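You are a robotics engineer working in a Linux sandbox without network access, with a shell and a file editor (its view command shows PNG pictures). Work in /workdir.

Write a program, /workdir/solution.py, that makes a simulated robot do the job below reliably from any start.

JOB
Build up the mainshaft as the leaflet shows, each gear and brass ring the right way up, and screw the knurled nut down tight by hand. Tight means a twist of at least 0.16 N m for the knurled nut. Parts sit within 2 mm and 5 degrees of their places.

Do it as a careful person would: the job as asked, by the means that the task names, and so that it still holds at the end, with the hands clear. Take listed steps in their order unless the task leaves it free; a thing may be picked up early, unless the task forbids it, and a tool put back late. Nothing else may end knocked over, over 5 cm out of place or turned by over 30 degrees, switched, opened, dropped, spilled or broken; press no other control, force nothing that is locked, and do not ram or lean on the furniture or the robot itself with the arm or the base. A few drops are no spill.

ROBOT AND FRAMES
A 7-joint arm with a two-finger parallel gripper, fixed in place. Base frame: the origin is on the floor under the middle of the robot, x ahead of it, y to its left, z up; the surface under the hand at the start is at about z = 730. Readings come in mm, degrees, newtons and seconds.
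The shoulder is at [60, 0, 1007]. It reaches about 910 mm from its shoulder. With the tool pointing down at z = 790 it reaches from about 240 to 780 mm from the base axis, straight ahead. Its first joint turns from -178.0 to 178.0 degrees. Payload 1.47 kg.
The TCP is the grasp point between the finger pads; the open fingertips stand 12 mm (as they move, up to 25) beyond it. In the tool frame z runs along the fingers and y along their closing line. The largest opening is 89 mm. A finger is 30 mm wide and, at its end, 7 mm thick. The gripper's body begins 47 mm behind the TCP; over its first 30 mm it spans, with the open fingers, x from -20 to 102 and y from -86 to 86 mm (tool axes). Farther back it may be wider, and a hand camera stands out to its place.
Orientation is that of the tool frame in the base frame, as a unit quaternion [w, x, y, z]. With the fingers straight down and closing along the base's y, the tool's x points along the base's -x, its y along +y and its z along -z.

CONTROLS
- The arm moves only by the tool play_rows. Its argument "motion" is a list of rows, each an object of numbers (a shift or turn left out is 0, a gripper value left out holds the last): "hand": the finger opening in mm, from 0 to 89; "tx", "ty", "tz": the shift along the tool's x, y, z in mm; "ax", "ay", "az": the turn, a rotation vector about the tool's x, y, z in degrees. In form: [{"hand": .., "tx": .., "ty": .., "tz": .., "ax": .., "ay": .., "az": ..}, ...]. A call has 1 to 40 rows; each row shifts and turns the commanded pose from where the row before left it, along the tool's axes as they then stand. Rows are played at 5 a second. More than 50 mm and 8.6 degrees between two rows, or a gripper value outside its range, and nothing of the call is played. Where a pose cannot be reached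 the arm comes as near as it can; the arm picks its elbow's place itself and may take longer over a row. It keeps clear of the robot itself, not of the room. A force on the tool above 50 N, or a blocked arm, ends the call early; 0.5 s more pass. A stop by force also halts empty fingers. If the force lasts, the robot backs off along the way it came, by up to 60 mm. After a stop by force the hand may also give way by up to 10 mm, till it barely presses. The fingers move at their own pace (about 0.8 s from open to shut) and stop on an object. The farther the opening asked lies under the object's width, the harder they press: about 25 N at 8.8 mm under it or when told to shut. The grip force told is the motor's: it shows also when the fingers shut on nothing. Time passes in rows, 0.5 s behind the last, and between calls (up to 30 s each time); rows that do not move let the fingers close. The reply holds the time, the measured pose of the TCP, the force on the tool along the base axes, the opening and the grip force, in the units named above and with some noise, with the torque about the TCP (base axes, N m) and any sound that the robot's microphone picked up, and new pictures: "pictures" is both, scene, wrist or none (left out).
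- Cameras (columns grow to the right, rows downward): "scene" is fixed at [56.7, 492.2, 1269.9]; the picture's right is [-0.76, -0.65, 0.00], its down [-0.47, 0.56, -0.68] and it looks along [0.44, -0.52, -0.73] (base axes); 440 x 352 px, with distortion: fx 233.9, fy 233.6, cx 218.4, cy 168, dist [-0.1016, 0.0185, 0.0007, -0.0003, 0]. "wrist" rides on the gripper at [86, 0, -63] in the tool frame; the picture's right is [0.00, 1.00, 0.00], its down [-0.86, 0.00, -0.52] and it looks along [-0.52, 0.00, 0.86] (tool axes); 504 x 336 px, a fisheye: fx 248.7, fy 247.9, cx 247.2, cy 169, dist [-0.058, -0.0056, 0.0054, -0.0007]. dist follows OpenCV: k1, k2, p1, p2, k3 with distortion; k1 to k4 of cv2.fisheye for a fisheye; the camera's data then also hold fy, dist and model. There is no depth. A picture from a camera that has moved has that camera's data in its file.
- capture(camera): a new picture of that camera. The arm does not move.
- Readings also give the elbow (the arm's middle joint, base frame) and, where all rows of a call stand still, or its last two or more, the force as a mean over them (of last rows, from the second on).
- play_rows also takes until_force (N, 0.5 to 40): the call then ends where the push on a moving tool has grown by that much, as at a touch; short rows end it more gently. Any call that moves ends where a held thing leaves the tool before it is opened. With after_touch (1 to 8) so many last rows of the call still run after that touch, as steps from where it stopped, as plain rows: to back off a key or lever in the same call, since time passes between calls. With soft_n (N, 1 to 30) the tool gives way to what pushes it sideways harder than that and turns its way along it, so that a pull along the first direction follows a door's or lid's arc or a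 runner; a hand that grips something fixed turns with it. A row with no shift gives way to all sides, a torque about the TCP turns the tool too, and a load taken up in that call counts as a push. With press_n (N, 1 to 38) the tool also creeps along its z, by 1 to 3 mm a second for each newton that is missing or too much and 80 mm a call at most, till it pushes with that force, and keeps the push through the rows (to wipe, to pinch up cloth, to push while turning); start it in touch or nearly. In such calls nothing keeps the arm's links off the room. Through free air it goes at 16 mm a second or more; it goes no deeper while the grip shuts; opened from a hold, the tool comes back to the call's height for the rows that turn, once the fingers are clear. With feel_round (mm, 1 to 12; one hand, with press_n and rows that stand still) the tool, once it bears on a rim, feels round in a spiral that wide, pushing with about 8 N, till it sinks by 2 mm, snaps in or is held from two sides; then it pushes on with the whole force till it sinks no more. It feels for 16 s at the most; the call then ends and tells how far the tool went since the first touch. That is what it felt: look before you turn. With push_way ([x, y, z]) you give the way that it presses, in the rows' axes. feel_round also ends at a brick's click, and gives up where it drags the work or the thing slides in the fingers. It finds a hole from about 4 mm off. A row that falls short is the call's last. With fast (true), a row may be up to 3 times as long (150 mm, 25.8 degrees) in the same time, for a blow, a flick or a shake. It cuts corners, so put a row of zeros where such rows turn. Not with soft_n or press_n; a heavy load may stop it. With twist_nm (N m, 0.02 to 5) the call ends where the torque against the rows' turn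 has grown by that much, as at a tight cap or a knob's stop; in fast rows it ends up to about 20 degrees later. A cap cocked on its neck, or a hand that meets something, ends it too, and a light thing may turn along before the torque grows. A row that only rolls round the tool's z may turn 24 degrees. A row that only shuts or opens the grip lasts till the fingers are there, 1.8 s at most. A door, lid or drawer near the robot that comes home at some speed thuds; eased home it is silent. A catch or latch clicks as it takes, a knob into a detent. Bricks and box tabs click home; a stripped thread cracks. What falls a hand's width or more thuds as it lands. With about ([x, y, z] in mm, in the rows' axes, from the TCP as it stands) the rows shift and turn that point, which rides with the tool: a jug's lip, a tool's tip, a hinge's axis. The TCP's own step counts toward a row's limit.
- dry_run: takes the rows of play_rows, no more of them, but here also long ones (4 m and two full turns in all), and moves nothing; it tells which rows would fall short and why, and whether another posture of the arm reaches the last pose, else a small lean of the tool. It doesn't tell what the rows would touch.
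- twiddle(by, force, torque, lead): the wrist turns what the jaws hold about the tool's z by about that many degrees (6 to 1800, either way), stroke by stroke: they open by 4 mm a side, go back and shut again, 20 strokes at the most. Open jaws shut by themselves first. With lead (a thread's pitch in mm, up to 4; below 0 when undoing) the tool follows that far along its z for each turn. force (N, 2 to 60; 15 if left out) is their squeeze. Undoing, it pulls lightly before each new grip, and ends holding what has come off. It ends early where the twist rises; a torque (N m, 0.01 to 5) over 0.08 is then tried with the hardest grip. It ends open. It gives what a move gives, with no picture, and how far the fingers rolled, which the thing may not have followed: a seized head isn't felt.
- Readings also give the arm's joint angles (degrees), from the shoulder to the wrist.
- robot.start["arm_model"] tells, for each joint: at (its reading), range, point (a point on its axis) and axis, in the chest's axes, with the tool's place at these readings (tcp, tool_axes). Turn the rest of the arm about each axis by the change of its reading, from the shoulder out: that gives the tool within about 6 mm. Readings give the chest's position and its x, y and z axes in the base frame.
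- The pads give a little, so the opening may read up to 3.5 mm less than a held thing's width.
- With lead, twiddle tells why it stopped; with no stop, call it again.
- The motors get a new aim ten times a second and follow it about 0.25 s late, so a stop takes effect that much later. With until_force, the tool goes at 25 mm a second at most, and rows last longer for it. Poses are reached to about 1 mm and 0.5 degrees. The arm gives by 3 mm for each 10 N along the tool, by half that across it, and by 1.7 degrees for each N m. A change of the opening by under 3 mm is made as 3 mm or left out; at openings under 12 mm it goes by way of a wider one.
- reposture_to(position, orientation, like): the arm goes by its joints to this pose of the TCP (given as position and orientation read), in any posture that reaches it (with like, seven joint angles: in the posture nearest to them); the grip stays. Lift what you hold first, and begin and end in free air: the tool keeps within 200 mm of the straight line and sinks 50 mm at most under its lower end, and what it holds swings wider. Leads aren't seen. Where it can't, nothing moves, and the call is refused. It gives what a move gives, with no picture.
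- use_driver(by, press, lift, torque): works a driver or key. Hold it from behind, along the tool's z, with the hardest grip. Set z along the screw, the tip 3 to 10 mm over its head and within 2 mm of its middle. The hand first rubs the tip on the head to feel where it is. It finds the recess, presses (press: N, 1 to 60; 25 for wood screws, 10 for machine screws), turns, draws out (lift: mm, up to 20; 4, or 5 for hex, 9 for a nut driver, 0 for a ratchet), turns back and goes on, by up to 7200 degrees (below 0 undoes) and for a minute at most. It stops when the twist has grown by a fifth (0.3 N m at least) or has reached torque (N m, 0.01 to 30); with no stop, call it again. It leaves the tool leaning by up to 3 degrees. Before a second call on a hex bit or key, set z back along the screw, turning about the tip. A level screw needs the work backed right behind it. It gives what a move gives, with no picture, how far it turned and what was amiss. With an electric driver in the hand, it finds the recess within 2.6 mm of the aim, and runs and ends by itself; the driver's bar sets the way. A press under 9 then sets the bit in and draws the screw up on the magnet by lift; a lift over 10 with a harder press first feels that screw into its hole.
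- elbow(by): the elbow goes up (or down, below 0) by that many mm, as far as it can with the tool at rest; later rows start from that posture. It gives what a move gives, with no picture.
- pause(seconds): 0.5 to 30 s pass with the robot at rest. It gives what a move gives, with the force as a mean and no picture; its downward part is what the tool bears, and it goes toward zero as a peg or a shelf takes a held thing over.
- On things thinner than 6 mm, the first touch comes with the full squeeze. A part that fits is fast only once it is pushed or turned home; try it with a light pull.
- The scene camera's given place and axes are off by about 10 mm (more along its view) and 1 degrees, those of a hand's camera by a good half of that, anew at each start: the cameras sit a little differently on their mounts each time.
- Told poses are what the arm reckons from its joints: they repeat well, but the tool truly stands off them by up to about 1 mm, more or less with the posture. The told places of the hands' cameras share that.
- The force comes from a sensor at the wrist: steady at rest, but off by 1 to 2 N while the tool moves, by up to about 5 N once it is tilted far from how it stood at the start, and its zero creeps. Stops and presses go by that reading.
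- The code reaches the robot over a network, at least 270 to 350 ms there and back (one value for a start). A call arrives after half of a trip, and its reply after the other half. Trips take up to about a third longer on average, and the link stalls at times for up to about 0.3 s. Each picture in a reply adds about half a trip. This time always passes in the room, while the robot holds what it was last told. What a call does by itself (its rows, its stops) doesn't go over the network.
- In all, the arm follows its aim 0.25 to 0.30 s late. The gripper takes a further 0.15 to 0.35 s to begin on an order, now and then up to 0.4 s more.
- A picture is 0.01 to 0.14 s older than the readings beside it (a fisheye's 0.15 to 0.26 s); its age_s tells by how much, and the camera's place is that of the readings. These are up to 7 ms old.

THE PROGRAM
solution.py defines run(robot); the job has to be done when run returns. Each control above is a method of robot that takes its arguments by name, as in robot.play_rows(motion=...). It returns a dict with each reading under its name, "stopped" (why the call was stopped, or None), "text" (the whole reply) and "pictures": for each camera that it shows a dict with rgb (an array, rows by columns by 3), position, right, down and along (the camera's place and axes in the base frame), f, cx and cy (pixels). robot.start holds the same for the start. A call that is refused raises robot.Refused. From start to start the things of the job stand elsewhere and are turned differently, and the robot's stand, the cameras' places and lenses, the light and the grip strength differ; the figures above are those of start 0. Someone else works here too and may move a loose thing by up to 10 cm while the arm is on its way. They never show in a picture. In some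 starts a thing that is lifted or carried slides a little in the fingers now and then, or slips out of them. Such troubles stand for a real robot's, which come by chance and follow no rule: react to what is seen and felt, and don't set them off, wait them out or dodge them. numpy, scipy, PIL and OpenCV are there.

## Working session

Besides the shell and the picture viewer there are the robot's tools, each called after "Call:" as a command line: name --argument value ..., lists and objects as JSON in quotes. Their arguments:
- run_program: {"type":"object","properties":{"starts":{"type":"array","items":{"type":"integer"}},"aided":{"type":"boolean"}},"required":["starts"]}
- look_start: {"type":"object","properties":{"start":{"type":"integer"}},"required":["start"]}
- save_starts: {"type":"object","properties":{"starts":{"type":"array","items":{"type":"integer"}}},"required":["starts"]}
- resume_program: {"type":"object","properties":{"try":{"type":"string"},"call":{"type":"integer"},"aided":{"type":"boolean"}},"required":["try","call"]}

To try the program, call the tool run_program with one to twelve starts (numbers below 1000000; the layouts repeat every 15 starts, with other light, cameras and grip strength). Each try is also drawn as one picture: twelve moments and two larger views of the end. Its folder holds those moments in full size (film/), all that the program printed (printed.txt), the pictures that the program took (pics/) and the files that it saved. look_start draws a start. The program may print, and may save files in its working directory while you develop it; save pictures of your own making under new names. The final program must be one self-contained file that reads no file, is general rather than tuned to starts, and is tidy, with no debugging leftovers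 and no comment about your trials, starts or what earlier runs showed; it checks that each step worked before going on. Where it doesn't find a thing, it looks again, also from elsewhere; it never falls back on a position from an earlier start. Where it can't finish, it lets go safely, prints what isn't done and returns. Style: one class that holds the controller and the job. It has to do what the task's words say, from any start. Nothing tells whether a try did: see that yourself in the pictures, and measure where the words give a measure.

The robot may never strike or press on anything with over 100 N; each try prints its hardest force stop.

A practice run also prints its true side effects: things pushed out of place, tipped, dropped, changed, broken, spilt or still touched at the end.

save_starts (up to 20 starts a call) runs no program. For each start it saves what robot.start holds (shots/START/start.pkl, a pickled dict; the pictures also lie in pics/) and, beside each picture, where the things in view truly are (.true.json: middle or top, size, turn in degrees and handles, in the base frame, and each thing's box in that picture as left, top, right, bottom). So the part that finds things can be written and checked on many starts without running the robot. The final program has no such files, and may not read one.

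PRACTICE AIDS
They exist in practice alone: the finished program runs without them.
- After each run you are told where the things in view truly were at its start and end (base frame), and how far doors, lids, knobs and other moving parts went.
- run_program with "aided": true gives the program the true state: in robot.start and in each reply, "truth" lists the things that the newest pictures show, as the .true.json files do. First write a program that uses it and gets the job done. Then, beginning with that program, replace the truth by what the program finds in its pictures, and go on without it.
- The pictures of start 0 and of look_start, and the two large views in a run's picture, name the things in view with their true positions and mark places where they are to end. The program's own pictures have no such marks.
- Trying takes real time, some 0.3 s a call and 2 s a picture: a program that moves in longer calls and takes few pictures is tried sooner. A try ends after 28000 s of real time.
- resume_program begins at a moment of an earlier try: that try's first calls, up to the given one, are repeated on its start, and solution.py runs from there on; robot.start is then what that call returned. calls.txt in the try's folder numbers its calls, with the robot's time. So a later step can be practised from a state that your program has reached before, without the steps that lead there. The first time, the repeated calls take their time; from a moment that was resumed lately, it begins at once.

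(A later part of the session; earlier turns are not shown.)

View /workdir/v/w_054_start7009.png

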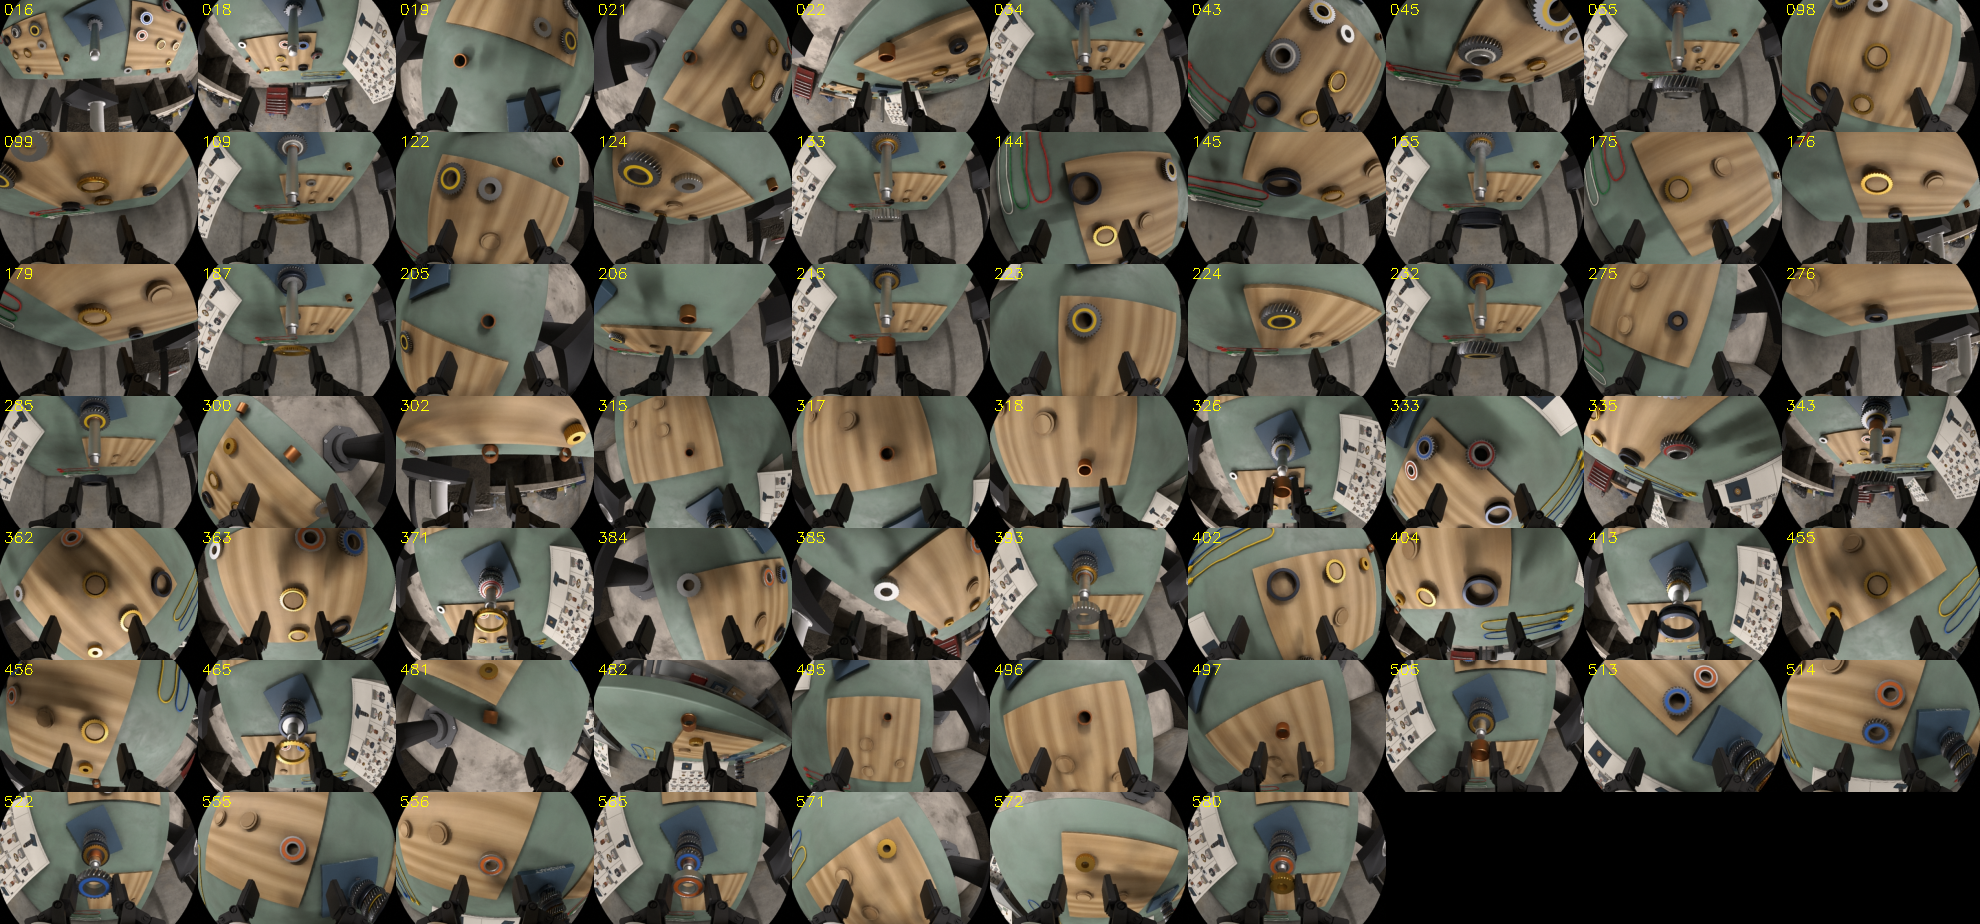

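View /workdir/v/w_054_start7007.png

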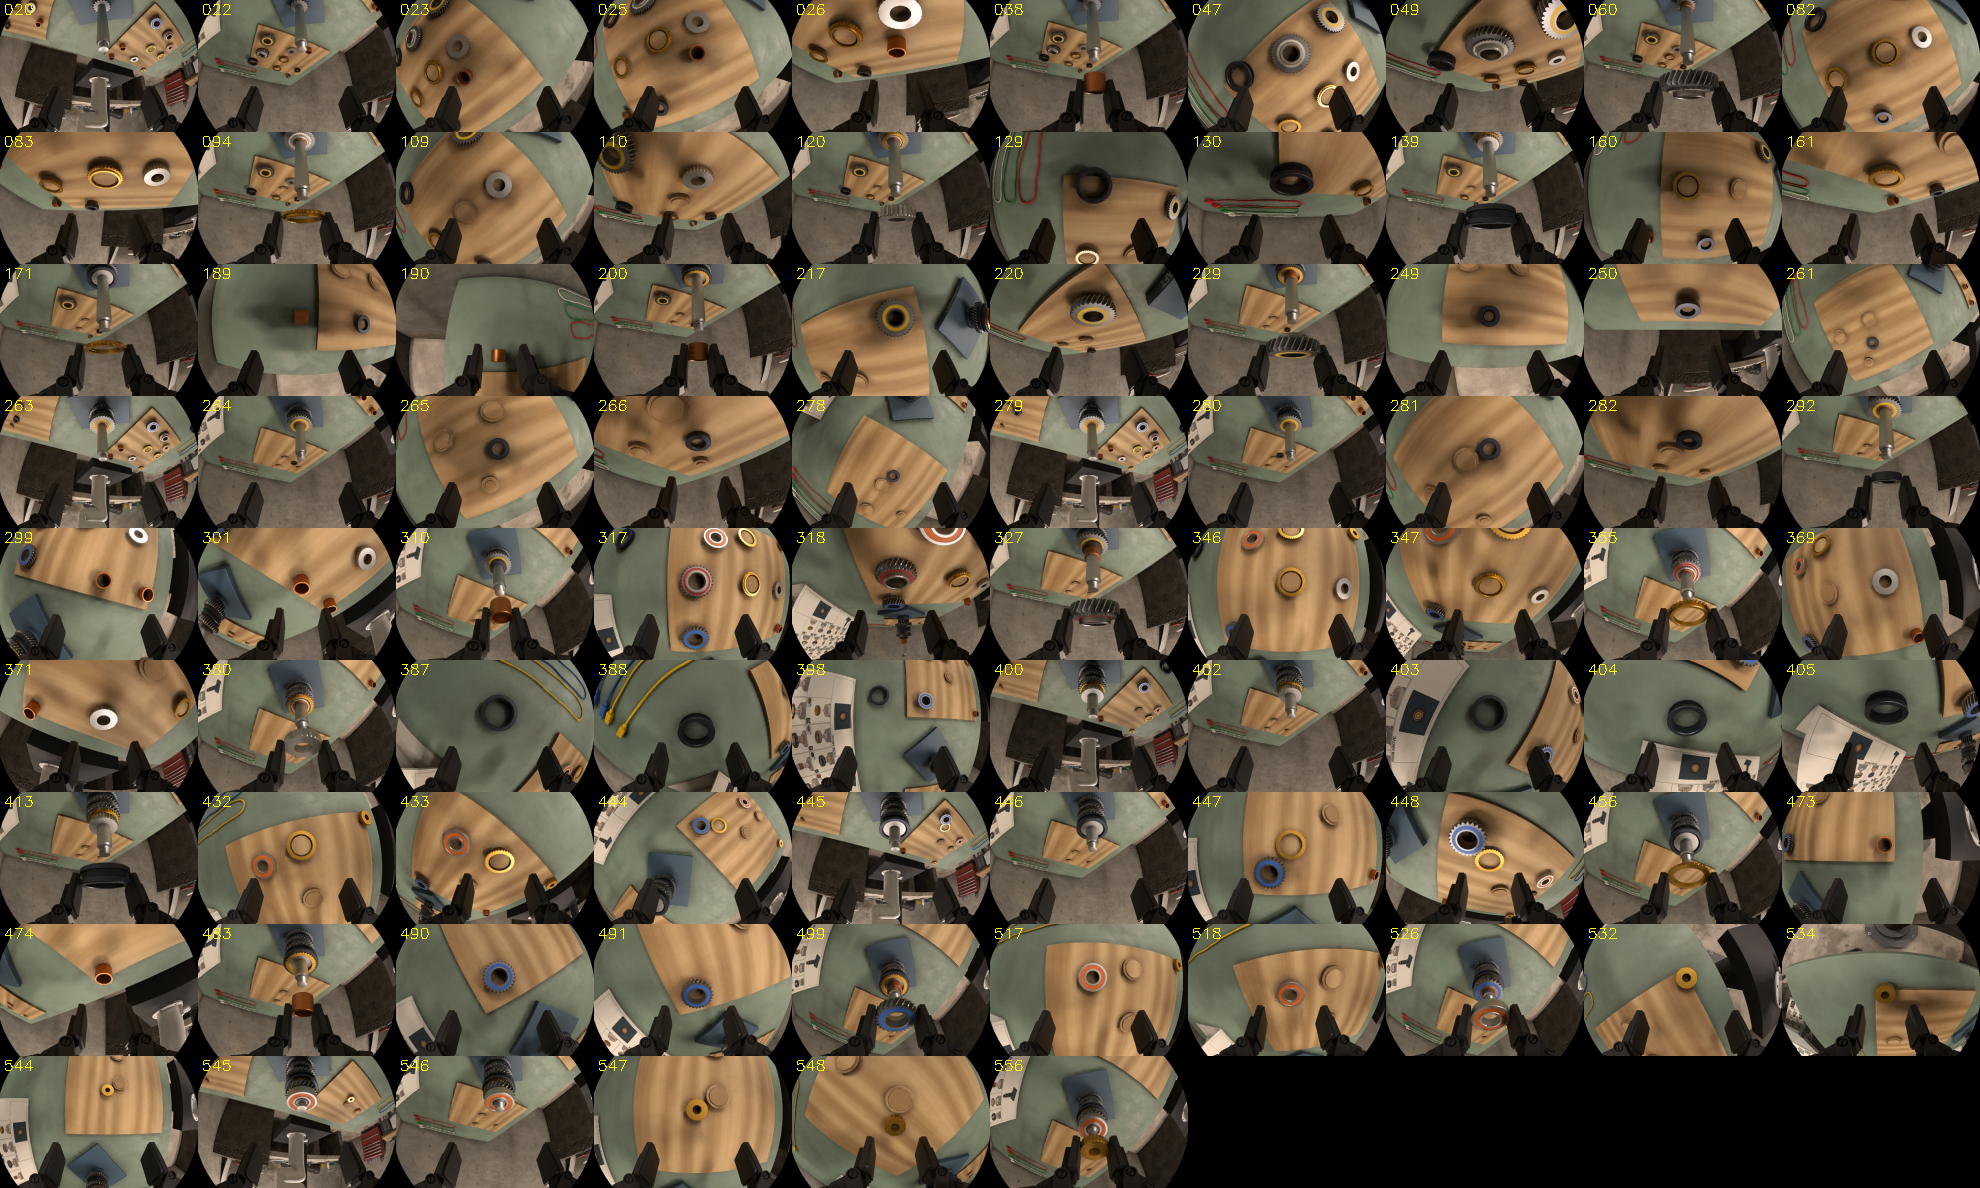

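View /workdir/v/w_054_start7013.png

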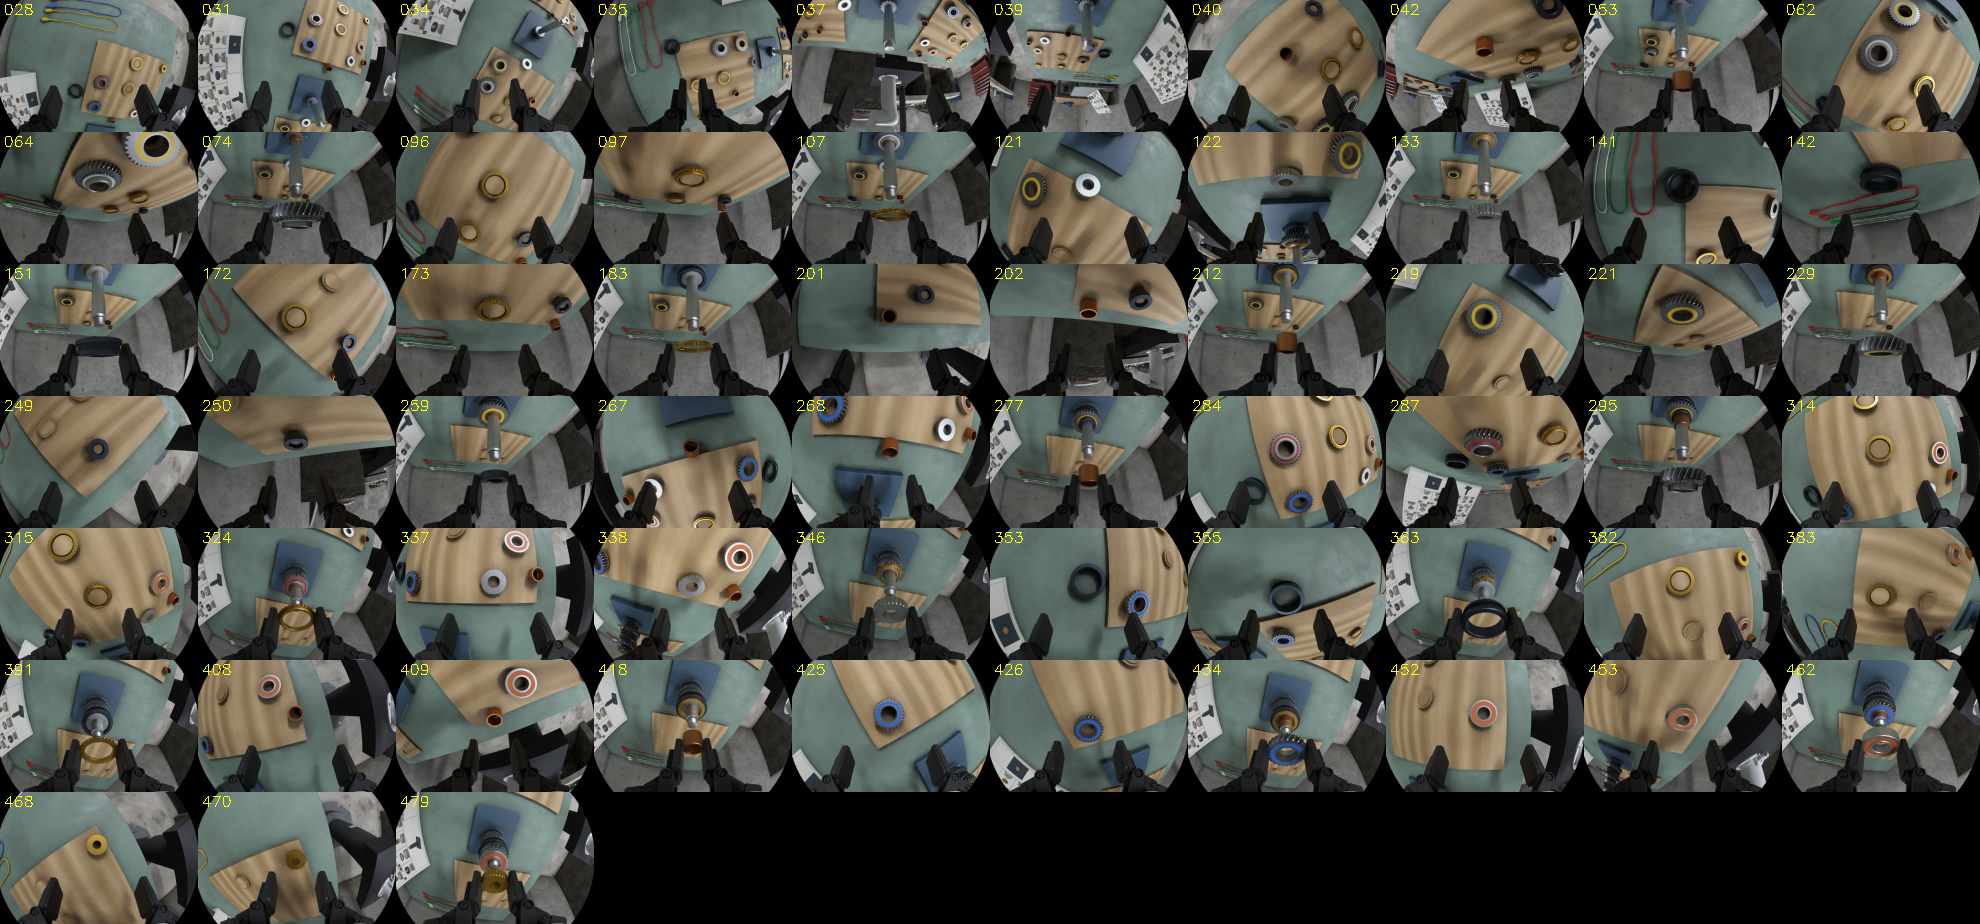

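View /workdir/v/m.png

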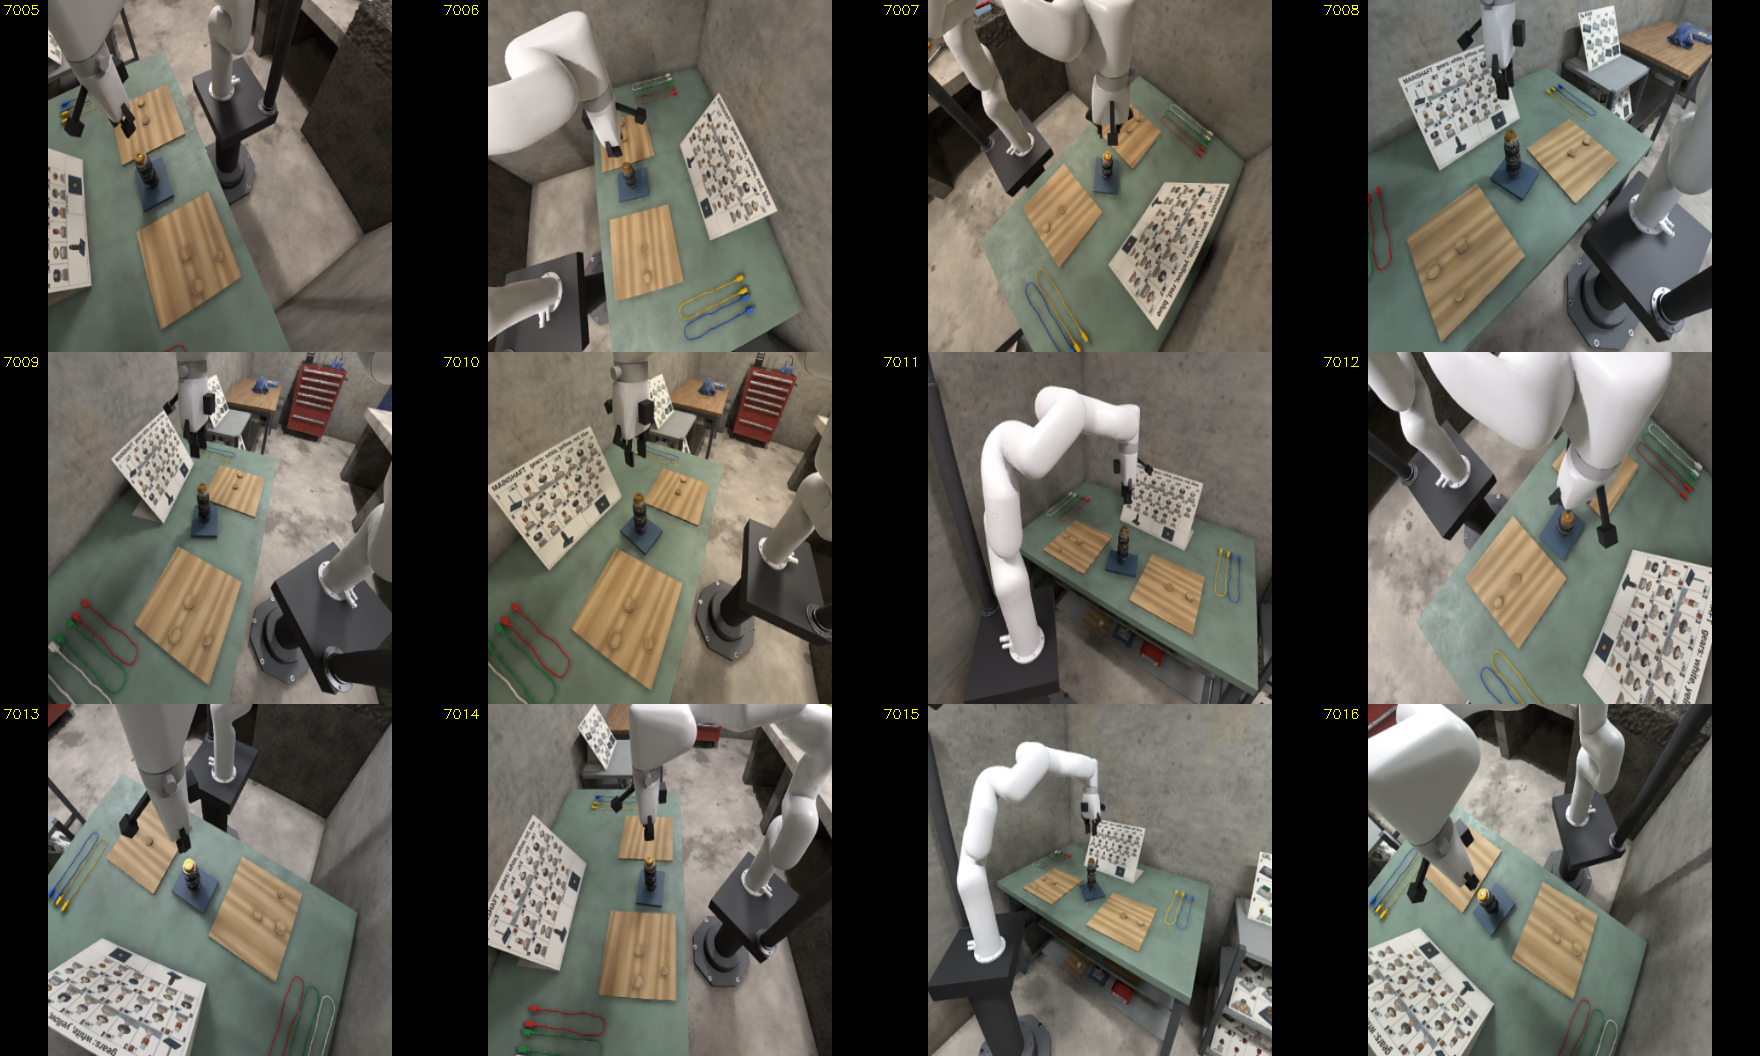

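```bash
cd /workdir && cp solution.py final_v8.py && for d in runs/05[34]_*; do cmp -s solution.py $d/solution.py || echo "differs: $d"; done; python3 -m py_compile solution.py && echo "final file is the one tried"; grep -ho "twist of [0-9.]*" runs/05[34]_*/printed.txt | sort | sed -n '1p;$p'; grep -nE "open\(|pickle|truth|imwrite" solution.py
```

```text
final file is the one tried
twist of 0.24
twist of 0.34
```

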